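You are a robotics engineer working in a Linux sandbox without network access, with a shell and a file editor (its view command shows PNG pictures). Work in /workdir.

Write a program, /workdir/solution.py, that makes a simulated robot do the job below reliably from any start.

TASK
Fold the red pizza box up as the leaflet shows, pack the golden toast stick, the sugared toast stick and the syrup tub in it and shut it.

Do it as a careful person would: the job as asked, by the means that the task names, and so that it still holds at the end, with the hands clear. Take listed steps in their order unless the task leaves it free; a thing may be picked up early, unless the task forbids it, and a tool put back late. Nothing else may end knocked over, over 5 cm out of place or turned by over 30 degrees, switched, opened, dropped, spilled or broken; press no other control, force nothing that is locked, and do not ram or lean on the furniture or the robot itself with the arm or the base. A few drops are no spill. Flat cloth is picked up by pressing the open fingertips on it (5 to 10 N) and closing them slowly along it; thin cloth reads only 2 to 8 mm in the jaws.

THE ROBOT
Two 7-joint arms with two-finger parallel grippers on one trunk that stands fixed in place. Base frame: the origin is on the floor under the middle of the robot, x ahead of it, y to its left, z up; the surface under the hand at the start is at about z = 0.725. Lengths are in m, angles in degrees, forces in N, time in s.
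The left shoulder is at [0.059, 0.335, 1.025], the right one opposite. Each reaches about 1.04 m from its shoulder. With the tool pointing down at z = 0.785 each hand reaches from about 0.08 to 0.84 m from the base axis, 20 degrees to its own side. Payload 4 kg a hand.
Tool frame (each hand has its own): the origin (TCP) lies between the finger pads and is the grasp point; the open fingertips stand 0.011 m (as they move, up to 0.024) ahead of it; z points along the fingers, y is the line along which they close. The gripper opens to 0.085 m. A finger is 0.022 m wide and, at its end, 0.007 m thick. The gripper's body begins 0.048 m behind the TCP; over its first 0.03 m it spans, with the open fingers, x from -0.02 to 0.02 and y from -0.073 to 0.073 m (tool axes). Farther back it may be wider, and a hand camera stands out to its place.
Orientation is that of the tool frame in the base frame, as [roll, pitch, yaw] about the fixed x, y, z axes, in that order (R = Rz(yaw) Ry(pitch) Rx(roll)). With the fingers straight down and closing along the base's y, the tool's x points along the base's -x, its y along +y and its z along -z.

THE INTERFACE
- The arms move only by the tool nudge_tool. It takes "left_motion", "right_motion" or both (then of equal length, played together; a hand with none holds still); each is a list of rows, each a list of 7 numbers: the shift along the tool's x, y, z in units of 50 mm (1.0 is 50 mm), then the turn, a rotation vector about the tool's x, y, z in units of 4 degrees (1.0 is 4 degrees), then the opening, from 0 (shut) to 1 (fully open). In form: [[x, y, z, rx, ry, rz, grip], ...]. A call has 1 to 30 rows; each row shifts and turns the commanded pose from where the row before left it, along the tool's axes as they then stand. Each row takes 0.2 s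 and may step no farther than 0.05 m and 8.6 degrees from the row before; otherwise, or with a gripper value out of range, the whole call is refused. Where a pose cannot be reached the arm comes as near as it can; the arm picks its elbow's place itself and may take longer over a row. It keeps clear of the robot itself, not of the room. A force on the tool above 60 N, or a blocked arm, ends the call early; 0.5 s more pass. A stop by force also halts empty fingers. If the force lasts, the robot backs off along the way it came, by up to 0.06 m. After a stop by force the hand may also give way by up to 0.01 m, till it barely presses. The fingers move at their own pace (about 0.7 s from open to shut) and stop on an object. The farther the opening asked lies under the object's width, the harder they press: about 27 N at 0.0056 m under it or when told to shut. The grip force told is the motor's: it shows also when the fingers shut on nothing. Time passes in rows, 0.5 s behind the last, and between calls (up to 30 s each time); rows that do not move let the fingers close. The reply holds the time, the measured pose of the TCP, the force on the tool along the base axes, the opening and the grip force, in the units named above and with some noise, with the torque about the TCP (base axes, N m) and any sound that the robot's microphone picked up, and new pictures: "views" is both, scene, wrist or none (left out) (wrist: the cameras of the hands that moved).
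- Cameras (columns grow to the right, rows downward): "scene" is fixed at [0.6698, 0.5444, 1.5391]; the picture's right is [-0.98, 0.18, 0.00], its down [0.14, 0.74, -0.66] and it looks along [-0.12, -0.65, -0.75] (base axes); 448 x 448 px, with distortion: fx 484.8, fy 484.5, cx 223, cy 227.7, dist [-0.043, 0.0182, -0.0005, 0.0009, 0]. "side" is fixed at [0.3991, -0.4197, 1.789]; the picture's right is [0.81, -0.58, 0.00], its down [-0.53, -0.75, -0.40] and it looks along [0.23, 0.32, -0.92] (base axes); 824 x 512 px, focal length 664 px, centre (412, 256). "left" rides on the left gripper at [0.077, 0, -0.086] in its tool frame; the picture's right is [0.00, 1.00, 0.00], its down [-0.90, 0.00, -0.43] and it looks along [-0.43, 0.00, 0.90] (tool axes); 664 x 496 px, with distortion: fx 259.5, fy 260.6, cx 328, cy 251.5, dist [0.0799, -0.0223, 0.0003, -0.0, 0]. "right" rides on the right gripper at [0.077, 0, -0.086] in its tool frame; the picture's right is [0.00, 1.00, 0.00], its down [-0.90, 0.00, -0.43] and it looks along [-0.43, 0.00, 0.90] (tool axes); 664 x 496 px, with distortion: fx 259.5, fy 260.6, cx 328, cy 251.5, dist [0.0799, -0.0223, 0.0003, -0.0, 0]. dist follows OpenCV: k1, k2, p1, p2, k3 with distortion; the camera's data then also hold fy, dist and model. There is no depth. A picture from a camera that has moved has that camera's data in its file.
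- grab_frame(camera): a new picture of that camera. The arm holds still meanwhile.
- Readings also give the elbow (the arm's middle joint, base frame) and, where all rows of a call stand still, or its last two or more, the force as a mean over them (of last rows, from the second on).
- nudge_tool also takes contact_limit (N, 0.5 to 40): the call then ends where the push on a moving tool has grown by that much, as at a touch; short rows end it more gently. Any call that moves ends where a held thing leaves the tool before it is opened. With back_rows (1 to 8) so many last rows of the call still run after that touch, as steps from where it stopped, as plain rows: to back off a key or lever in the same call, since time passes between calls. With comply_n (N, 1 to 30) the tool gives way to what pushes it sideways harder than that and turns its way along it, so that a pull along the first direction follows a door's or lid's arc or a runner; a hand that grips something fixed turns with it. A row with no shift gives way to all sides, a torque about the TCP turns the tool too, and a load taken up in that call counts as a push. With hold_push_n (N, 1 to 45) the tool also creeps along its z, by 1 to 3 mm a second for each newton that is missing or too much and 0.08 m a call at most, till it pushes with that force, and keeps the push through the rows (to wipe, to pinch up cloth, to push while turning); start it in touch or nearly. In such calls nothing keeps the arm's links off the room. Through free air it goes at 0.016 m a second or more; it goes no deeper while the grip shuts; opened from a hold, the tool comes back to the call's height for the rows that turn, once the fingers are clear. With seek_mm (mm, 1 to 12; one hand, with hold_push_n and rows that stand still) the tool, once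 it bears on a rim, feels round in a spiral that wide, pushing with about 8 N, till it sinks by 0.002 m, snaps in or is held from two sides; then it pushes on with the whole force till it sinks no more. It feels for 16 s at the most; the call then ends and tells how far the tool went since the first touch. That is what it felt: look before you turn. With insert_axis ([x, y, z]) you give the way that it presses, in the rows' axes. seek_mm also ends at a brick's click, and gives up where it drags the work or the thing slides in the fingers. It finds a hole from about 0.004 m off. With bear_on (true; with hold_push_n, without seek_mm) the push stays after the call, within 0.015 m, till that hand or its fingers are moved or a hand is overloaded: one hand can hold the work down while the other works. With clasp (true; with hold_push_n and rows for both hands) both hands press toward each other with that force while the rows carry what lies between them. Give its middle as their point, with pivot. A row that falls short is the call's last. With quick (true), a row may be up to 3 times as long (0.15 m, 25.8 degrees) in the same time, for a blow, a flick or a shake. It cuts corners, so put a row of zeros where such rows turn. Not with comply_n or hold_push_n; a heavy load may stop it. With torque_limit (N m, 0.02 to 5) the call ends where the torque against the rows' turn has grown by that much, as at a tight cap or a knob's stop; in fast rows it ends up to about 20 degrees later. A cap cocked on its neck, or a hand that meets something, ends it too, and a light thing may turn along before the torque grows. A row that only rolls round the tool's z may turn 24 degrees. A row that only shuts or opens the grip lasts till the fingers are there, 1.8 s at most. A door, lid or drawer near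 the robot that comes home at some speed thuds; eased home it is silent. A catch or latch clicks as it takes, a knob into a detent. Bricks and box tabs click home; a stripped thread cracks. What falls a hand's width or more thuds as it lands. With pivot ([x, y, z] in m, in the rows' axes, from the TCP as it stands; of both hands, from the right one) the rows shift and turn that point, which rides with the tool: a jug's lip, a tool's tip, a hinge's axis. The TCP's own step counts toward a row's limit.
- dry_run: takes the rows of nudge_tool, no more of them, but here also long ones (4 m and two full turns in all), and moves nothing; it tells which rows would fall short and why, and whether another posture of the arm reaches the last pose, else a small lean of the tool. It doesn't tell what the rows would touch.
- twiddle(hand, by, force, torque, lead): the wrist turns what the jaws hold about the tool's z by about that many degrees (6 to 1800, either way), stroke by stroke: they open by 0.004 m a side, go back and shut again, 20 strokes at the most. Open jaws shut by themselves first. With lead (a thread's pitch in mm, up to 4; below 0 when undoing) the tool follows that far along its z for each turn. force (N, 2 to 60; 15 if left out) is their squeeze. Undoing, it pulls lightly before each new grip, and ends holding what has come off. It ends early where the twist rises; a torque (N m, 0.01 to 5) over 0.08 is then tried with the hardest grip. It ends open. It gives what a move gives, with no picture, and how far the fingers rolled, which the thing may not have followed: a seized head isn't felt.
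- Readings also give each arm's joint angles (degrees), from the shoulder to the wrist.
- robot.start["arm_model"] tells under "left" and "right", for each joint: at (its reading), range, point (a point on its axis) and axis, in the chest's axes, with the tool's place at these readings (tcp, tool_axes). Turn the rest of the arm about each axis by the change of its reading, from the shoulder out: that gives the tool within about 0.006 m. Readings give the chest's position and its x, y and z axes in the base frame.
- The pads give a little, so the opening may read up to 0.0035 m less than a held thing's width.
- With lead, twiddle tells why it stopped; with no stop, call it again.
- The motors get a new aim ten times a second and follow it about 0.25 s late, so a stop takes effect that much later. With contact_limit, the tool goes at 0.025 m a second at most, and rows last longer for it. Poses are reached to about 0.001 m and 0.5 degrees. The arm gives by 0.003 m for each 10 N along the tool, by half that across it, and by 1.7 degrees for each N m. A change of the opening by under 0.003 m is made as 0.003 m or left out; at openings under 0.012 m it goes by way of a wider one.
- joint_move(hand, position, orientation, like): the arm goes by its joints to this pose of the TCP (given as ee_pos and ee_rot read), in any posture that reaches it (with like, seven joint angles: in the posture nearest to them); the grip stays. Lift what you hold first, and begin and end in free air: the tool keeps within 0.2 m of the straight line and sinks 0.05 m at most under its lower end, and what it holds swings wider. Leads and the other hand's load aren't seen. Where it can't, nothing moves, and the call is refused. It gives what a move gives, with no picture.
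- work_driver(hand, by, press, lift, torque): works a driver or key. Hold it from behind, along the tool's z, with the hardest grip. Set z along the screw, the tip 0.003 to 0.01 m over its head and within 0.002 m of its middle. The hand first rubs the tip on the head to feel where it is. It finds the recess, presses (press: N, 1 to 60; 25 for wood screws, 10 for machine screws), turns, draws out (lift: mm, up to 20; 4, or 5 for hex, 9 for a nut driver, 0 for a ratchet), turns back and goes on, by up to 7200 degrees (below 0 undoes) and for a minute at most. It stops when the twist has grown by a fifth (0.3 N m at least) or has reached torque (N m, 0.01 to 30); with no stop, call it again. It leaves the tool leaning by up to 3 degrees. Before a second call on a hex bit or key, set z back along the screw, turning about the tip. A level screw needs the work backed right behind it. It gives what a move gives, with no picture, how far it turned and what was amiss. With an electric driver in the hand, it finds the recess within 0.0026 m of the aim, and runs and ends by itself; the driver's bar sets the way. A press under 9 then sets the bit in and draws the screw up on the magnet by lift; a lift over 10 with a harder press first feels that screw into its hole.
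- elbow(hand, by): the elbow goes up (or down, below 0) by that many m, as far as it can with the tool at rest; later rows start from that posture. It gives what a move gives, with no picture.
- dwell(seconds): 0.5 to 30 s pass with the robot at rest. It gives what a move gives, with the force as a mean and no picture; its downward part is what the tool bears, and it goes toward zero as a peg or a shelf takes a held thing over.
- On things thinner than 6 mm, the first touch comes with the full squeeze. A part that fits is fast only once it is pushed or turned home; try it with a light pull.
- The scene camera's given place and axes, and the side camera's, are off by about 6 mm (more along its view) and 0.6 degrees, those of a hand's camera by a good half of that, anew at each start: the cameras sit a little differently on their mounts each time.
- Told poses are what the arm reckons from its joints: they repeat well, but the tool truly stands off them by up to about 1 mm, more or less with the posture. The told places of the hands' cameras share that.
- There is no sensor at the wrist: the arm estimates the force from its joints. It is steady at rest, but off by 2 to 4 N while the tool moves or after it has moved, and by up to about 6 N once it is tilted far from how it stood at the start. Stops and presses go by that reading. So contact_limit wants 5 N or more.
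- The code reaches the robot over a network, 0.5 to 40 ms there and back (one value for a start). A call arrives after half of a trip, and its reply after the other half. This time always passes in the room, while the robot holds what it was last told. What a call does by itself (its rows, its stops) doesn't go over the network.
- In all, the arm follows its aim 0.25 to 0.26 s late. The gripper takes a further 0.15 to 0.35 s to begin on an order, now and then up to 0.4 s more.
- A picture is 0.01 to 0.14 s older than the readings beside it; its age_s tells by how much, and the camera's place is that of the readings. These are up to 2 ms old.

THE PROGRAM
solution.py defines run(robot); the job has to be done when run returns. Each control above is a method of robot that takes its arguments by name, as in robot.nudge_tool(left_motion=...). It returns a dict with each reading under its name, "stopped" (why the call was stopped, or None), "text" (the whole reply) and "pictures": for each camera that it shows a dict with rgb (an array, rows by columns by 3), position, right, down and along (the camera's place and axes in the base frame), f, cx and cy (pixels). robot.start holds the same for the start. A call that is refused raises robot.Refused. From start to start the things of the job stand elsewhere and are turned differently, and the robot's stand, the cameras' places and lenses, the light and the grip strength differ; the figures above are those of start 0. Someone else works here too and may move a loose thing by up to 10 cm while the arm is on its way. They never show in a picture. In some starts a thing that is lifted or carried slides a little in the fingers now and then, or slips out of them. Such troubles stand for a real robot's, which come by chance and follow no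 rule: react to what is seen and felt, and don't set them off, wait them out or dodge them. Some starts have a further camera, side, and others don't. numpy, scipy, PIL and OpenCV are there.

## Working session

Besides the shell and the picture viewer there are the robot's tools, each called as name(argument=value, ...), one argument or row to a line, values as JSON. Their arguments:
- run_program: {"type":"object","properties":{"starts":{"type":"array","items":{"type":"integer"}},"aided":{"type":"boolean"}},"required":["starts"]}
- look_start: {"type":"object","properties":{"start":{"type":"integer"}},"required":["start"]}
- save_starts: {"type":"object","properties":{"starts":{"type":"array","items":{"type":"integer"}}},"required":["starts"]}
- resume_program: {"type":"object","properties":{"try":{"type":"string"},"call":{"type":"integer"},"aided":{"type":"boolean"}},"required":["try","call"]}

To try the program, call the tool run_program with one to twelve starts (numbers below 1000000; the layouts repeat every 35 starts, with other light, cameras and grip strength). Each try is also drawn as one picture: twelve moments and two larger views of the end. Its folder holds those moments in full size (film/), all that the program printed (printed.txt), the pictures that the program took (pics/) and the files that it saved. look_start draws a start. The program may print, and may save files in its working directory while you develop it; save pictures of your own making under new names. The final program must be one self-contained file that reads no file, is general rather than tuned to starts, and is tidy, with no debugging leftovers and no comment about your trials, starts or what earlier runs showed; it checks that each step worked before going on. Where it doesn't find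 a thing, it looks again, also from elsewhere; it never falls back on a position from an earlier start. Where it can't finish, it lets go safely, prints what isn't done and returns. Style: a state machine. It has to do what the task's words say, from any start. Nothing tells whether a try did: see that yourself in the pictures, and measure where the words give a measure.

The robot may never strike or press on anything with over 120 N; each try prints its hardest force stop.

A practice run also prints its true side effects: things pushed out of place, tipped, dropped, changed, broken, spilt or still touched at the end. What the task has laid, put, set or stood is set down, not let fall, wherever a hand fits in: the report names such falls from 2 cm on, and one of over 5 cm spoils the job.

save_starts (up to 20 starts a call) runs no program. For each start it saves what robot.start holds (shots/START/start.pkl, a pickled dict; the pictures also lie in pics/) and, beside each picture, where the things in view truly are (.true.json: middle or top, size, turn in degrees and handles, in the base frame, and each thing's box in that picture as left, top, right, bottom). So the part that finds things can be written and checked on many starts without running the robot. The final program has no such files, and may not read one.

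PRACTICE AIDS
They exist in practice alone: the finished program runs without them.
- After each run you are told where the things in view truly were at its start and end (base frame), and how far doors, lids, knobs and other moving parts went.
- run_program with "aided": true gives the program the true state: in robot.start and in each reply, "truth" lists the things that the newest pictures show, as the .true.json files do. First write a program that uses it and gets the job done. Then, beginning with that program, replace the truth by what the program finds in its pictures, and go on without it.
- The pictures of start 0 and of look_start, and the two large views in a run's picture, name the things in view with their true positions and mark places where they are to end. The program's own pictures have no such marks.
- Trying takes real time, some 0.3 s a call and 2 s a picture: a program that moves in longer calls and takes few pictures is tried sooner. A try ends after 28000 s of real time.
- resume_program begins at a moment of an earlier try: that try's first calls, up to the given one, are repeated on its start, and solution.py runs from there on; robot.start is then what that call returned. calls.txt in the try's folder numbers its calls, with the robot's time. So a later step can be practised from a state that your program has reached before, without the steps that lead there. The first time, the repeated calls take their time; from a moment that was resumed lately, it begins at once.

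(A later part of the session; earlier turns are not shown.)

```bash
cd /workdir; ls; wc -l src/*.py; cat src/e_job.py
```

```text
dev
pics
runs
shots
solution.py
src
start0
tmp
tools_list.py
  111 src/a_geom.py
  303 src/b_card.py
   88 src/c_food.py
  128 src/d_arms.py
  549 src/e_job.py
 1179 total
# ---------------------------------------------------------------- the job

BLANK_MIDDLE = 68
WORK_X, TURNING_X, WORK_YAW = 505, 465, 180
SLIP = 1.2  # fingers that drag flat card travel about this much farther than it does
PRY_HOLD = 30  # newtons with which the card is pinned while a panel is pried up
SIDE_PANELS = ('left side', 'right side')
FRONT_PANELS = ('front wall', 'inner wall')
LID_PANELS = ('back wall', 'lid', 'flap')


def at_edge(hinge, r, z, lean=0):
    """Shut fingers with their inner side `r` out from a crease; `hinge` lies on the crease with x pointing out."""
    return hinge.pose((r, 0, z), 0, lean, 0, at=(-11, 0))


class Job:
    """A state machine. Each state looks at how things stand, mends or does one thing, and returns the next state."""

    def __init__(self, robot):
        self.arms, self.card, self.food = Arms(robot), Card(600, -150, 0), order_of_food()
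        self.slate = self.turning_place = self.work_place = self.held = None
        self.attempts = Counter()
        self.state = self.survey

    def run(self):
        while self.state:
            try:
                self.state = self.state()
            except Snag as snag:
                print(f'{self.state.__name__}: {snag}')
                self.attempt('getting past snags', 12)
                self.let_go()

    def attempt(self, what, limit=4):
        self.attempts[what] += 1
        if self.attempts[what] > limit:
            raise Trouble(f'{what} failed {limit} times')

    def let_go(self):
        """Set down what is held, open the hands and lift them clear."""
        arms = self.arms
        for _ in range(3):
            try:
                if self.held:
                    self.put_back()
                poses = [arms.measured(hand) for hand in HANDS]
                arms.go(*([pose.but((0, 0, 2), max(pose.width, 24))] * 4 for pose in poses))
                return arms.home()
            except Snag as snag:
                print(f'letting go: {snag}')

    def undone(self):
        left = [f'packing the {food.name}' for food in self.food if not food.packed] + ['shutting the box']
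        return ['folding the box'] * (self.state not in (self.pack, self.shut)) + left

    # ------------------------------------------------------------ looking

    def sight(self, hand, folds=()):
        """Fit the box to a new picture from this hand; if it isn't where it was, seek it round about."""
        card, view = self.card, self.arms.view(hand)
        before = dict(card.state)
        if card.measure(view, folds):
            return view
        card.state.update(before)
        card.search([view], card.frame.origin, 160, range(0, 360, 4))
        if card.measure(view, folds):
            return view
        card.state.update(before)
        return None

    def look(self, hand, folds=()):
        view = self.sight(hand, folds)
        if not view:
            raise Snag('the box is not to be made out')
        return view

    def inspect(self, y, folds=(), height=170):
        """Look down on the box with the right hand, from other places too if need be."""
        spot = self.card.frame.out((0, y, height - TABLE))
        for *shift, camera in ((-45, 0, 0, 0), (0, -60, 60, -90), (-30, 40, 130, 0), (30, 0, 130, 180)):
            self.arms.station(right=ROOM.pose(spot + shift, camera, width=OPEN))
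            if view := self.sight('right', folds):
                return view
        raise Trouble('the box is not to be found')

    def get_set(self, hand, **poses):
        """Hover at poses that are functions of the box's frame, and see with `hand` that the box is still there."""
        before = self.card.frame
        self.arms.station(**{name: pose(before) for name, pose in poses.items()})
        self.look(hand)
        now = self.card.frame
        if np.linalg.norm(now.origin - before.origin) > 12 or abs(wrap(now.yaw - before.yaw)) > 5:
            raise Snag('the box has been moved')
        return now

    # ------------------------------------------------------------ placing the box

    def clear_of_slate(self, radius, limit):
        """The farthest y up to `limit` at which a disc on the line of work stays clear of the slate."""
        def distance(y):
            return np.linalg.norm(np.maximum(np.abs(self.slate.into((WORK_X, y, 0))[:2]) - SLATE_HALVES, 0))

        y = -400
        while y < limit and distance(y + 5) > radius:
            y += 5
        return y

    def slide(self):
        """Press the right hand's fingertips on the flat blank and drag it to where it has room to turn."""
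        self.attempt('sliding the blank', 8)
        arms = self.arms

        def on_card(frame, z):
            return frame.pose((0, BLANK_MIDDLE - 40, z), -frame.yaw, width=OPEN)

        here = self.get_set('right', right=lambda frame: on_card(frame, 130))
        arms.press('right', on_card(here, CARD), 16)
        way = self.turning_place - here.out((0, BLANK_MIDDLE, 0))
        way *= min(1, 180 / np.linalg.norm(way))
        arms.move('right', [arms.aim['right'].but(SLIP * way)], step=8)
        self.card.put(Frame(*(here.origin + way)[:2], here.yaw))

    def haul(self, s):
        """Pinch the standing side `s` with the right hand, turn the box clear of the slate and take it to work."""
        self.attempt('placing the box', 8)
        arms, goal, yaw = self.arms, self.work_place, self.card.frame.yaw
        swing = wrap(goal.yaw - yaw)
        camera = min((90, -90), key=lambda c: abs(wrap(yaw + c + swing / 2 - MIDDLE_BEARING['right'])))

        def astride(frame, z, width):
            return frame.pose((79 * s, 15, z), camera, width=width)

        here = self.get_set('right', right=lambda frame: astride(frame, 130, 50))
        frames = [Frame(*self.turning_place[:2], yaw + part).sub(0, -BLANK_MIDDLE, 0)
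                  for part in np.linspace(0, swing, 12) if abs(swing) > 25]
        arms.move('right', [astride(here, 25, 50)] + [astride(here, 25, 0)] * 4, step=30)
        arms.move('right', [astride(frame, 26, 0) for frame in frames + [goal]], step=25, spin=5)
        arms.move('right', [astride(goal, 25, 40)] * 4 + [astride(goal, 100, 40)])
        self.card.put(goal)

    def ready(self, y, folds=()):
        """Inspect the box, and first bring it to the place for the next step if it lies elsewhere."""
        while True:
            view, here, goal = self.inspect(y, folds), self.card.frame, self.work_place
            standing = [s for s, name in SIDES.items() if self.card.state[f'{name} side'] > 70]
            if not standing and np.linalg.norm(self.turning_place - here.out((0, BLANK_MIDDLE, 0))) > 50:
                self.slide()
            elif standing and (np.linalg.norm(here.origin - goal.origin) > 25 or abs(wrap(here.yaw - goal.yaw)) > 7):
                self.haul(standing[0])
            else:
                return view

    # ------------------------------------------------------------ folding

    def pin(self, hand, spot, force, pusher):
        """Pin the card with `hand` at (x, y, camera, lean, toward), the other hand hovering at `pusher`."""
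        x, y, camera, lean, toward = spot

        def above(frame, z=100):
            return frame.pose((x, y, z), camera, lean, toward)

        frame = self.get_set(OTHER[hand], **{hand: above, OTHER[hand]: pusher})
        self.arms.press(hand, above(frame, CARD + 9 * sind(lean)), force)

    def pry(self, hand, hinge, width):
        """Push on a flat panel's edge and lift it by friction, while the pinning hand leans against the push."""
        arms, other, outward = self.arms, OTHER[hand], hinge.R[:, 0]
        lookout, rest = arms.aim[hand], arms.aim[other]
        arms.move(hand, [at_edge(hinge, width + 7, z) for z in (70, 30, 8, 4, 1, -1.5)])
        brace = rest.but(outward * np.clip(0.75 * (9 + arms.force(other) @ outward), 0, 12))
        r, z = width - 9, -1
        for _ in range(4):
            z += 0.3 * np.clip(arms.force(hand)[2] - 6, 0, 8)
            brace = brace.but((0, 0, -0.6 * max(0, PRY_HOLD - 2 - arms.force(other)[2])))
            arms.go(**{hand: [at_edge(hinge, r, z)], other: [brace]}, step=5)
            push = arms.force(hand) @ outward
            if push > 14 and arms.force(hand)[2] < 10 and arms.force(other)[2] > PRY_HOLD - 6:
                break
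            r = max(width - 24, r - 0.8 * max(0, 16 - push))
        shift = hinge.into(arms.measured(hand).tip((-11, 0)))[0] + 2 - width
        hinge, r = hinge.sub(shift, 0, 0), r - shift
        arms.move(hand, [at_edge(hinge, r * cosd(a), r * sind(a)) for a in np.linspace(0, 58, 10)])
        arms.go(**{hand: [at_edge(hinge, width + 9, r * sind(58) - 4)], other: [rest]}, step=10)
        arms.move(hand, [at_edge(hinge, width + 9, 70), lookout])

    def overfold(self, hinge, width, angle):
        """Get the right hand's fingers behind a lifted panel, fold it over to this angle and hold it there a while."""
        def arc(a):
            if a <= 90:
                return at_edge(hinge, (width - 5) * cosd(a) + 1.5 * sind(a), width * sind(a) - 13)
            r = width - 13
            return at_edge(hinge, r * cosd(a) + 1.5 * sind(a), 1.5 + r * sind(a) - 1.5 * cosd(a),
                           np.interp(a, (100, 150), (0, 8)))

        arms = self.arms
        arms.move('right', [at_edge(hinge, width + r, z) for r, z in ((6, 70), (6, 25), (5, 3), (-3, 3))], step=20)
        arms.move('right', [arc(a) for a in np.linspace(20, angle, 14)] + [arc(angle)] * 25)
        arms.move('right', [arc(a) for a in np.linspace(angle, 85, 5)]
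                  + [at_edge(hinge, 12, width - 12), at_edge(hinge, 14, 80)])

    def crease(self, panel, crease, width, angle, spot, expected):
        """Crease one flat panel with the right hand, the left one pinning the card beside it."""
        self.attempt(f'folding the {panel}')
        self.pin('left', spot, PRY_HOLD, lambda frame: at_edge(frame.sub(*crease), 20, 110))
        if self.card.state[panel] < 16:
            self.look('right')
            self.pry('right', self.card.frame.sub(*crease), width)
        self.look('right', [panel])
        if self.card.state[panel] > 5:
            self.overfold(self.card.frame.sub(*crease), width, angle)
            self.card.state[panel] = expected

    def tuck_ear(self, hand, s, t):
        """Swing the ear on side `s` at end `t` round its upright crease, far past square."""
        frame = self.card.frame
        lean = 12 * (hand == 'left' and s < 0)

        def at(x, y, z):
            return frame.pose((x * s, y * t, z), 180, lean, -70)

        def behind(e, z=14, r=42):
            face = heading(e)
            clearance = 1.5 + 11 * abs(face[0]) + 6.5 * abs(face[1])
            return at(*((79, 78.5, 0) + r * heading(e + 90) + clearance * face)[:2], z)

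        self.arms.move(hand, [at(118, 80, 85), at(118, 80, 14), behind(-45, r=35), behind(-30, r=35)]
                       + [behind(e) for e in range(-15, 156, 10)] + [behind(155)] * 17)
        self.arms.move(hand, [behind(e) for e in range(155, 59, -15)] + [behind(60), behind(60, 85)])
        if t < 0:
            self.arms.move(hand, [at(120, 60, 85), at(120, 60, 35)])
            self.arms.move(hand, [at(x, 60, 35) for x in (105, 95, 88, 82, 100)] + [at(105, 60, 85)], step=20)

    # ------------------------------------------------------------ the states

    def survey(self):
        """Find the flat blank and the slate."""
        arms, card = self.arms, self.card
        self.attempt('finding the blank and the slate')
        tries = self.attempts['finding the blank and the slate']
        if tries > 1:
            x = (480, 380, 560)[tries - 2]
            arms.station(ROOM.pose((x, 200, 300), 180, width=OPEN), ROOM.pose((x, -200, 300), 180, width=OPEN))
        views = [arms.view(camera) for camera in ('right', 'left', 'scene')]
        self.slate = find_slate(views)
        arms.home()
        if card.search(views, (600, -150), 250, range(0, 360, 4)) < 1 or not self.slate:
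            return self.survey
        card.fit(views[:2])
        y = self.clear_of_slate(310, -210)
        self.turning_place, self.work_place = ROOM.out((TURNING_X, y, 0)), Frame(WORK_X, y + BLANK_MIDDLE, WORK_YAW)
        return self.calibrate

    def calibrate(self):
        """Lay the blank ready, and learn from three views of it how the hand cameras sit on their mounts."""
        arms, card = self.arms, self.card
        self.attempt('setting up the cameras')
        views, spot = [self.ready(BLANK_MIDDLE)], card.frame.out((0, 20, 170 - TABLE))
        for hand, shift, camera in (('right', (45, 0, 0), 180), ('left', (-45, 30, 0), 0)):
            arms.station(**{hand: ROOM.pose(spot + shift, camera, width=OPEN)})
            views.append(arms.view(hand))
        card.fit(views, mounts=[arms.mounts[hand] for hand in HANDS], reaches=(14, 9, 6, 4, 3, 2, 2))
        if all(found > 4 * missed for found, missed in map(card.agreement, views)):
            return self.fold_sides
        for mount in arms.mounts.values():
            mount[:] = 0
        return self.calibrate

    def fold_sides(self):
        """The side that faces the right arm comes first, since the box is turned by it."""
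        self.ready(0, SIDE_PANELS)
        yaw = self.card.frame.yaw
        for s in sorted(SIDES, key=lambda s: abs(wrap(yaw + 90 - 90 * s + 50))):
            panel, outward = f'{SIDES[s]} side', wrap(yaw + 90 - 90 * s, -50)
            if self.card.state[panel] < 76:
                away = np.clip(90, outward + 90, outward + 270) - yaw
                self.crease(panel, (76.5 * s, 5, 90 - 90 * s), 51, 152, (-38 * s, -10, away, 30, away), 82)
                return self.fold_sides
        return self.fold_ears

    def fold_ears(self):
        ears = {(s, t): f'{SIDES[s]} {ENDS[t]} ear' for t in (1, -1) for s in (1, -1)}
        self.ready(0, [*ears.values(), *SIDE_PANELS])
        for t, hand, spot in ((1, 'right', (0, -30, -90, 30, -90)), (-1, 'left', (0, 35, 90, 20, 90))):
            sides = [s for s in (1, -1) if self.card.state[ears[s, t]] < 70]
            if sides:
                self.attempt(f'folding the {ENDS[t]} ears')
                self.pin(OTHER[hand], spot, 18, lambda frame: frame.pose((45, 122 * t, 110), 180))
                for s in sides:
                    self.tuck_ear(hand, s, t)
                    self.card.state[ears[s, t]] = 88
                return self.fold_ears
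        return self.raise_front

    def raise_front(self):
        """Lift the front wall's far edge and push the wall upright; it springs back half-way."""
        arms, card = self.arms, self.card
        self.ready(-70, FRONT_PANELS)
        if card.state['front wall'] > 26:
            return self.roll_front
        self.attempt('raising the front wall')
        self.pin('right', (0, 30, 90, 20, 90), PRY_HOLD, lambda frame: at_edge(frame.sub(0, -137, -90), -20, 130))
        if 2 * card.state['front wall'] + card.state['inner wall'] < 16:
            self.look('left')
            self.pry('left', card.frame.sub(0, -137, -90), 51)
        self.look('left', FRONT_PANELS)
        hinge = card.frame.sub(0, -81.5, -90)

        def arc(a):
            return at_edge(hinge, np.interp(a, (10, 70, 105), (99, 98, 90)) * cosd(a),
                           np.interp(a, (10, 70, 105), (104, 102, 100)) * sind(a) - 12)

        arms.move('left', [at_edge(hinge, r, z) for r, z in ((114, 110), (114, 25), (113, 3), (103, 3))], step=25)
        arms.move('left', [arc(a) for a in np.arange(7.5, 106, 7.5)])
        arms.move('left', [arc(90), arc(75), at_edge(hinge, 70, 90), at_edge(hinge, 75, 130)])
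        card.state.update({'front wall': 38, 'inner wall': 22})
        return self.raise_front

    def roll_front(self):
        """Roll the inner wall down over the ears, pinch it to the front wall and press till both tabs click home."""
        arms, card = self.arms, self.card
        self.attempt('latching the front wall')

        def inner_finger(frame, y, z, lean, width=42.5, outward=0):
            return frame.pose((42, y, z), 0, np.hypot(lean, outward), bearing((outward, -lean)), width, (0, -width / 2))

        def on_inner_wall(wall, roll):
            angles, lengths = np.array([wall, wall + roll / 4, wall + roll]), np.array([51.5, 7, 36])
            return (-81.5 - lengths @ cosd(angles) - 1.5 * sind(angles[2]),
                    1.5 + lengths @ sind(angles) - 1.5 * cosd(angles[2]))

        self.pin('right', (0, 30, 90, 20, 90), 22, lambda frame: inner_finger(frame, -185, 130, 20))
        frame = card.frame
        rolled = ((45, 35), (60, 35), (75, 35), (90, 40), (92, 55), (92, 70), (92, 85))
        arms.move('left', [inner_finger(frame, -185, 70, 20)]
                  + [inner_finger(frame, *on_inner_wall(*angles), 20) for angles in rolled])
        for y, z, lean in ((-42, 51, 18), (-45, 41, 15), (-50, 32, 11), (-57, 25, 6), (-65, 20, 2)):
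            arms.move('left', [inner_finger(frame, y, z, lean, (y + 84) / cosd(lean), 15 - lean / 1.2)] * 2)
        self.latch(frame)
        if arms.clicks >= 2:
            card.state.update({'front wall': 89, 'wall top': 88, 'inner wall': 92},
                              **{name: 89 for name in PANELS if 'side' in name or 'front ear' in name})
        return self.check_tray

    def latch(self, frame):
        """The right hand bears on the wall's top while the pinching left one draws the inner wall down."""
        arms = self.arms

        def pinch(z, width=0):
            return frame.pose((42, -78, z), 0, 15, 0, width)

        def on_top(z, y=-76):
            return frame.pose((-52, y, z), 90, 22, 160)

        arms.move('left', [pinch(17)] * 6)
        if arms.opening('left') < 3:
            raise Snag('the pinch has missed the front wall')
        arms.move('right', [arms.aim['right'].above(70), on_top(80, 0), on_top(80), on_top(66)], step=30)
        z = 46
        arms.move('right', [on_top(z)], step=4)
        for force in (34, 40, 45):
            if arms.clicks < 2:
                z = max(22, z - 0.5 * max(0, force - arms.force('right')[2]))
                arms.move('right', [on_top(z)], step=4)
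            for poses in ([pinch(k) for k in (13, 9, 5, 1, -3)], [pinch(17, 14)] * 3, [pinch(17)] * 3):
                if arms.clicks < 2:
                    arms.move('left', poses)
        slack = arms.measured('left')
        arms.move('left', [slack] + [slack.but(width=34)] * 3)
        arms.go(left=[arms.aim['left'].above(100)], right=[on_top(70), on_top(100, 30)])

    def check_tray(self):
        self.inspect(-20, FRONT_PANELS[::-1])
        if self.arms.clicks < 2 or abs(self.card.state['front wall'] - 90) > 10:
            return self.roll_front
        self.work_place = Frame(WORK_X, self.clear_of_slate(140, -60), WORK_YAW)
        return self.crease_lid

    def crease_lid(self):
        """Crease the lid's flap and wings while it lies flat, so that they can be tucked in later."""
        self.ready(200, ('flap', 'left wing', 'right wing'))
        if self.card.state['flap'] < 42:
            self.crease('flap', (0, 286, 90), 42, 100, (0, 170, 180, 30, -75), 55)
            return self.crease_lid
        for s, name in SIDES.items():
            if self.card.state[f'{name} wing'] < 88:
                spot = (-40 * s, 192, 90 + 90 * s, 30, -77.5 - 12.5 * s)
                self.crease(f'{name} wing', (71.5 * s, 205, 90 - 90 * s), 43.5, 168, spot, 95)
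                return self.crease_lid
        return self.raise_back

    def raise_back(self):
        """Take the lid by a wing and stand the back wall upright; it springs back to a slope."""
        arms, card = self.arms, self.card
        self.attempt('raising the back wall')
        slope = card.state['back wall']

        def on_wing(frame, a, width=0, up=0):
            tip = (70, 81.5 + 142 * cosd(a) - 20 * sind(a), 1.5 + 142 * sind(a) + 20 * cosd(a) + up)
            return frame.pose(tip, 90, a / 3, -90, width)

        self.pin('left', (0, 20, 180, 22, -140), 28, lambda frame: on_wing(frame, slope, 34, 90))
        frame = card.frame
        arms.move('right', [on_wing(frame, slope, 34)] + [on_wing(frame, slope)] * 4)
        arms.move('right', [on_wing(frame, a) for a in np.linspace(slope, 94, 16)] + [on_wing(frame, 94)] * 22, step=25)
        arms.move('right', [on_wing(frame, a) for a in (80, 70, 60, 50, 44)] + [on_wing(frame, 44, 34)] * 4
                  + [on_wing(frame, 44, 34, 110)])
        card.state['back wall'] = 33
        self.inspect(150, LID_PANELS, 230)
        return self.pack if card.state['back wall'] > 22 else self.raise_back

    def pack(self):
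        """Lay the next thing in its berth, and see that it is there."""
        food = next((food for food in self.food if not food.packed), None)
        if not food:
            return self.shut
        self.attempt(f'packing the {food.name}', 6)
        self.spot(food)
        if not self.inside(food):
            self.pick(food)
            self.lay(food)
        self.arms.station(left=self.card.frame.pose((0, -40, 130), 90, width=OPEN))
        food.packed = food.find(self.look('left'), self.card.frame, (66, 66)) and self.inside(food)
        return self.pack

    def shut(self):
        """Push the lid over from behind; the left hand steadies the tray and then steers the flap in."""
        arms, card = self.arms, self.card
        self.inspect(100 * cosd(card.state['back wall']), LID_PANELS, 240)
        if card.state['back wall'] > 80 and card.state['lid'] > 84 and card.state['flap'] > 35:
            return None
        self.attempt('shutting the lid')
        frame = card.frame
        flap_root, flap_end = frame.into(card.locate(np.array(['flap'] * 2), np.array([(0, 286, 0.), (0, 328, 0.)])))
        rear = max(flap_root[1], flap_end[1], 100) + 24
        slope = bearing(flap_root[1:] - (81.5, 0))

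        def pusher(y, z, lean):
            return frame.pose((0, y, z), 180, lean, 90, OPEN, (0, -46))

        def steerer(y, z, lean=0):
            return frame.pose((0, y, z), -90, lean, -90, at=(-11, 0))

        def behind(a):
            lean = np.interp(a, (45, 90), (8, 32))
            u = max(a, 90 - lean)
            return pusher(86.5 + 207 * cosd(a) - 22 * cosd(u), 207 * sind(a) - 22 * sind(u), lean)

        def on_lid(e, r, lean=32):
            return pusher(81.5 - r * cosd(e) + np.interp(e, (30, 90), (2, 8)) * sind(e),
                          53 + r * sind(e) + 2 * cosd(e), lean)

        arms.station(steerer(-95, 110, 35), pusher(rear, 240, 8))
        arms.go(left=[steerer(-95, 42, 35), steerer(-84, 42, 35)], right=[pusher(rear, flap_root[2] - 30, 8)], step=30)
        arms.move('right', [behind(a) for a in np.linspace(min(slope - 4, 85), 92, 9)], step=25)
        arms.move('right', [on_lid(e, r) for e, r in ((85, 100), (75, 72), (62, 66), (50, 67), (42, 68), (34, 69),
                                                      (27, 70), (20, 71))], step=10)
        arms.move('left', [steerer(-115, 45, 35), steerer(-112, 66)], step=25)
        arms.move('left', [steerer(y, z) for y, z in ((-98, 66), (-90, 62), (-82, 59), (-74, 58), (-68, 58))], step=5)
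        arms.move('right', [on_lid(e, 76, 16 + 0.8 * e) for e in (15, 10, 6)], step=3)
        arms.move('left', [steerer(-110, 62)])
        arms.move('right', [on_lid(-1.5, 76, 18)] * 22, step=3)
        arms.move('right', [arms.aim['right'].but(frame.R @ shift) for shift in ((0, 10, 30), (0, 30, 130))], step=15)
        card.state.update({'back wall': 88, 'lid': 92, 'flap': 88})
        return self.shut

    # ------------------------------------------------------------ handling the food

    def inside(self, food):
        """Whether the thing lies wholly within the tray's walls."""
        ends = [(side * (food.length - food.width) / 2, 0, 0) for side in (-1, 1)]
        return np.abs(self.card.frame.into(food.frame.out(ends))[:, :2]).max() + food.width / 2 < 78

    def grasp(self, food, z, width):
        """The left hand astride the thing, its camera toward the box and its lower fingertip `z` over the floor."""
        yaw = 270 if food.round else wrap(2 * food.frame.yaw, 540) / 2
        pose = Frame(*food.frame.origin[:2], yaw).pose((0, 0, food.floor + z), 0, width=width)
        pose = self.arms.within_reach('left', pose)
        return pose.but((0, 0, (width / 2 + 7) * abs(pose.R[2, 1]) + 11 * abs(pose.R[2, 0])))

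    def spot(self, food):
        """Find the thing with the left hand's camera: where it was last, on the slate, or round about."""
        centre = food.frame or self.slate
        for x, y, z, camera in ((0, 50, 170, 270), (45, 0, 200, 180), (-45, 0, 260, 360), (0, -60, 260, 270)):
            self.arms.station(left=ROOM.pose(centre.origin + (x, y, z - TABLE), camera, width=OPEN))
            view = self.arms.view('left')
            areas = ((centre, (30, 30)), (self.slate, SLATE_HALVES), (centre, (150, 150)), (self.slate, (220, 180)))
            if any(food.find(view, *area) for area in areas[food.frame is None:]):
                return
        raise Trouble(f'the {food.name} is not to be found')

    def pick(self, food):
        """Look once more from close by, then take the thing with a gentle grip."""
        arms, wide = self.arms, food.width + 14
        arms.move('left', [self.grasp(food, 160, wide), self.grasp(food, 65, wide)])
        if not food.find(arms.view('left'), food.frame, (14, 14)):
            raise Snag(f'the {food.name} is not where it was')
        arms.move('left', [self.grasp(food, z, wide) for z in (35, 12, 3, 3)], step=20)
        for width in (food.grip, food.grip - 3.5, food.grip - 7):
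            arms.move('left', [self.grasp(food, 3, width)] * 5)
            if arms.squeeze('left') > 2.5:
                self.held = food
                return
        raise Snag(f'the fingers closed on nothing at the {food.name}')

    def carry(self, poses, **options):
        """Move what the left hand holds; if it slips, note where to look for it."""
        try:
            self.arms.move('left', poses, carrying=True, **options)
        finally:
            if self.arms.squeeze('left') < 0.6:
                food, self.held = self.held, None
                food.frame = Frame(*self.arms.measured('left').p[:2], 0)
        if not self.held:
            raise Snag('the food slipped')

    def lay(self, food):
        """Carry the thing low to the tray, lift it over the wall and set it down in its berth."""
        arms, width = self.arms, self.arms.aim['left'].width

        def over(y, z, opening=width, x=food.berth):
            return self.card.frame.pose((x, y, z), 180 if food.round else 90, width=opening)

        self.carry([self.grasp(food, z, width) for z in (10, 40)], step=20)
        self.carry([over(-150, 48), over(-140, 72), over(0, 72)], step=30, spin=6)
        self.look('left')
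        self.carry([over(0, z) for z in (72, 30, 12, 6.5, 6.5)], step=15)
        x, free = food.berth + food.push, food.width + 6
        if food.push:
            self.carry([over(0, 6.5, x=x)], step=5)
        arms.move('left', [over(0, 6.5, free, x)] * 4 + [over(0, 35, free, x), over(0, 100, free, x)], step=25)
        food.frame, food.floor, self.held = self.card.frame.sub(x, 0, 90), CARD, None

    def put_back(self):
        """Return what the left hand holds to where it was taken from."""
        arms, food, self.held = self.arms, self.held, None
        width = arms.aim['left'].width
        arms.move('left', [arms.aim['left'].above(72)] + [self.grasp(food, z, width) for z in (66, 15, 3, 3)], step=20)
        arms.move('left', [self.grasp(food, 3, food.width + 12)] * 4)


def run(robot):
    job = Job(robot)
    try:
        job.run()
        print('The box is folded, packed and shut.')
    except (Trouble, robot.Refused) as trouble:
        job.let_go()
        print(f'Stopped: {trouble}. Not done: {", ".join(job.undone())}.')
```

```bash
cd /workdir; cat src/d_arms.py
```

```text
# ---------------------------------------------------------------- the arms

MIDDLE_BEARING = {'left': 330, 'right': 30}  # each wrist turns about 180 degrees to either side of this
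HOME_JOINTS = [-10, 25, -35, 90, 15, 70, 0]
OPEN, WRIST, REACH = 85.0, 309, 716


class Arms:
    """Takes the hands through poses, and keeps what they feel, hear and see."""

    def __init__(self, robot):
        self.robot, self.reading, self.clicks = robot, robot.start, 0
        self.aim = {hand: self.measured(hand, OPEN) for hand in HANDS}
        self.shoulder = {hand: 1000 * np.add(robot.start['chest position'], robot.start['arm_model'][hand]['point'][1])
                         for hand in HANDS}
        self.mounts = {camera: np.zeros(6) for camera in (*HANDS, 'scene')}

    def measured(self, hand, width=None):
        R = Rotation.from_euler('xyz', self.reading[f'{hand}_ee_rot'], degrees=True).as_matrix()
        pose = Pose.from_axes(1000 * np.array(self.reading[f'{hand}_ee_pos']), R,
                              self.aim[hand].width if width is None else width)
        return Pose(pose.p, wrap(pose.bearing, MIDDLE_BEARING[hand]), pose.lean, pose.width)

    def opening(self, hand):
        return 1000 * self.reading[f'{hand}_gripper_width']

    def squeeze(self, hand):
        return self.reading[f'{hand}_finger_force']

    def force(self, hand):
        return np.array(self.reading[f'{hand}_force'])

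    def view(self, camera):
        self.go(left=[self.aim['left']])
        return View(camera, self.robot.grab_frame(camera=camera)['pictures'][camera], self.mounts[camera])

    def within_reach(self, hand, pose):
        """The pose, leant about its fingertips toward the shoulder as far as the arm's length asks."""
        axis = heading(bearing(self.shoulder[hand] - pose.p) + 90)
        for extra in range(35):
            leant = Pose(pose.p, wrap(pose.bearing, MIDDLE_BEARING[hand]), pose.lean + extra * axis, pose.width)
            leant = leant.but(pose.tip() - leant.tip())
            if np.linalg.norm(leant.p - WRIST * leant.R[:, 2] - self.shoulder[hand]) < REACH:
                break
        return leant

    def rows_through(self, stations, step, spin):
        """The pairs of poses, row by row, from the present aim through the stations."""
        path = [[self.aim[hand] for hand in HANDS]]
        for ends in stations:
            pairs = list(zip(path[-1], ends))
            size = max(max(np.linalg.norm(b.p - a.p) / step,
                           np.hypot(np.linalg.norm(b.lean - a.lean), b.bearing - a.bearing) / spin) for a, b in pairs)
            count = max(1, int(np.ceil(size - 1e-6)))
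            path += [[a.toward(b, (i + 1) / count) for a, b in pairs] for i in range(count)]
        return path

    def go(self, left=(), right=(), step=45, spin=7.6, carrying=False):
        """Take both hands through their poses together; a hand with none holds still."""
        tracks = [[self.within_reach(hand, pose) for pose in poses] or [self.aim[hand]]
                  for hand, poses in zip(HANDS, (left, right))]
        stations = [[track[min(k, len(track) - 1)] for track in tracks] for k in range(max(map(len, tracks)))]
        while stations:
            path = self.rows_through(stations, step, spin)
            done = min(30, len(path) - 1)
            self.reading = self.robot.nudge_tool(**{
                f'{hand}_motion': [self.row(a[i], b[i]) for a, b in zip(path[:done], path[1:])]
                for i, hand in enumerate(HANDS)})
            text, stopped = self.reading['text'], self.reading['stopped']
            self.clicks += text.count('click')
            self.aim, stations = dict(zip(HANDS, path[done])), path[done + 1:]
            if 'out of reach' in text:
                self.aim = {hand: self.measured(hand) for hand in HANDS}
                raise Snag('a pose is out of reach')
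            if stopped:
                row = re.search(r'stopped in row (\d+)', text)
                done = min(done, int(row.group(1))) if row else done
                self.aim = {hand: self.measured(hand, pose.width) for hand, pose in zip(HANDS, path[done])}
                stations = path[done:]
                if carrying or 'left the tool' not in stopped:
                    raise Snag(stopped)
            if 'leant on' in text:
                raise Snag('an arm touched something')

    @staticmethod
    def row(a, b):
        twist = Rotation.from_matrix(a.R.T @ b.R).as_rotvec(degrees=True)
        return [float(value) for value in (*(a.R.T @ (b.p - a.p) / 50), *(twist / 4), b.width / OPEN)]

    def move(self, hand, poses, **options):
        self.go(**{hand: poses}, **options)

    def press(self, hand, pose, force):
        """From a pose that just touches, bear down with about this force."""
        depth = 0.4 * force
        self.move(hand, [pose.but((0, 0, z)) for z in (10, 5, 1, -3, -depth)])
        lack = force - self.force(hand)[2]
        if lack > 3:
            self.move(hand, [pose.but((0, 0, -depth - 0.6 * lack))])

    def rise(self, height=100):
        self.go(*([pose.but((0, 0, 12 * (pose.tip()[2] < TABLE + 20))), pose.above(height)]
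                  for pose in self.aim.values()))

    def home(self):
        """Give both arms the posture in which their wrists have the most room to turn."""
        self.rise(260)
        for hand, y in zip(HANDS, (230, -230)):
            pose = ROOM.pose((450, y, 260), MIDDLE_BEARING[hand], width=self.aim[hand].width)
            orientation = Rotation.from_matrix(pose.R).as_euler('xyz', degrees=True)
            self.reading = self.robot.joint_move(hand=hand, position=(pose.p / 1000).tolist(),
                                                 orientation=orientation.tolist(), like=HOME_JOINTS)
            self.aim[hand] = self.measured(hand) if self.reading['stopped'] else pose

    def station(self, left=None, right=None):
        """Take the hands up and over to these poses, or out of the way. The left one waits aside while they turn."""
        self.rise()
        right = right or ROOM.pose((330, -420, 260), 0)
        line = max(self.aim['right'].p[1], right.p[1]) + 300

        def aside(pose):
            return pose if pose.p[1] >= line else pose.but((0, line - pose.p[1], 0)).above(175)

        left = left or aside(ROOM.pose((430, 150, 200), 360, width=self.aim['left'].width))
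        self.go(left=[aside(self.aim['left']), aside(left), left, left], right=[self.aim['right'], right])
        self.aim = {hand: pose.but(self.measured(hand).p - pose.p) for hand, pose in self.aim.items()}
```

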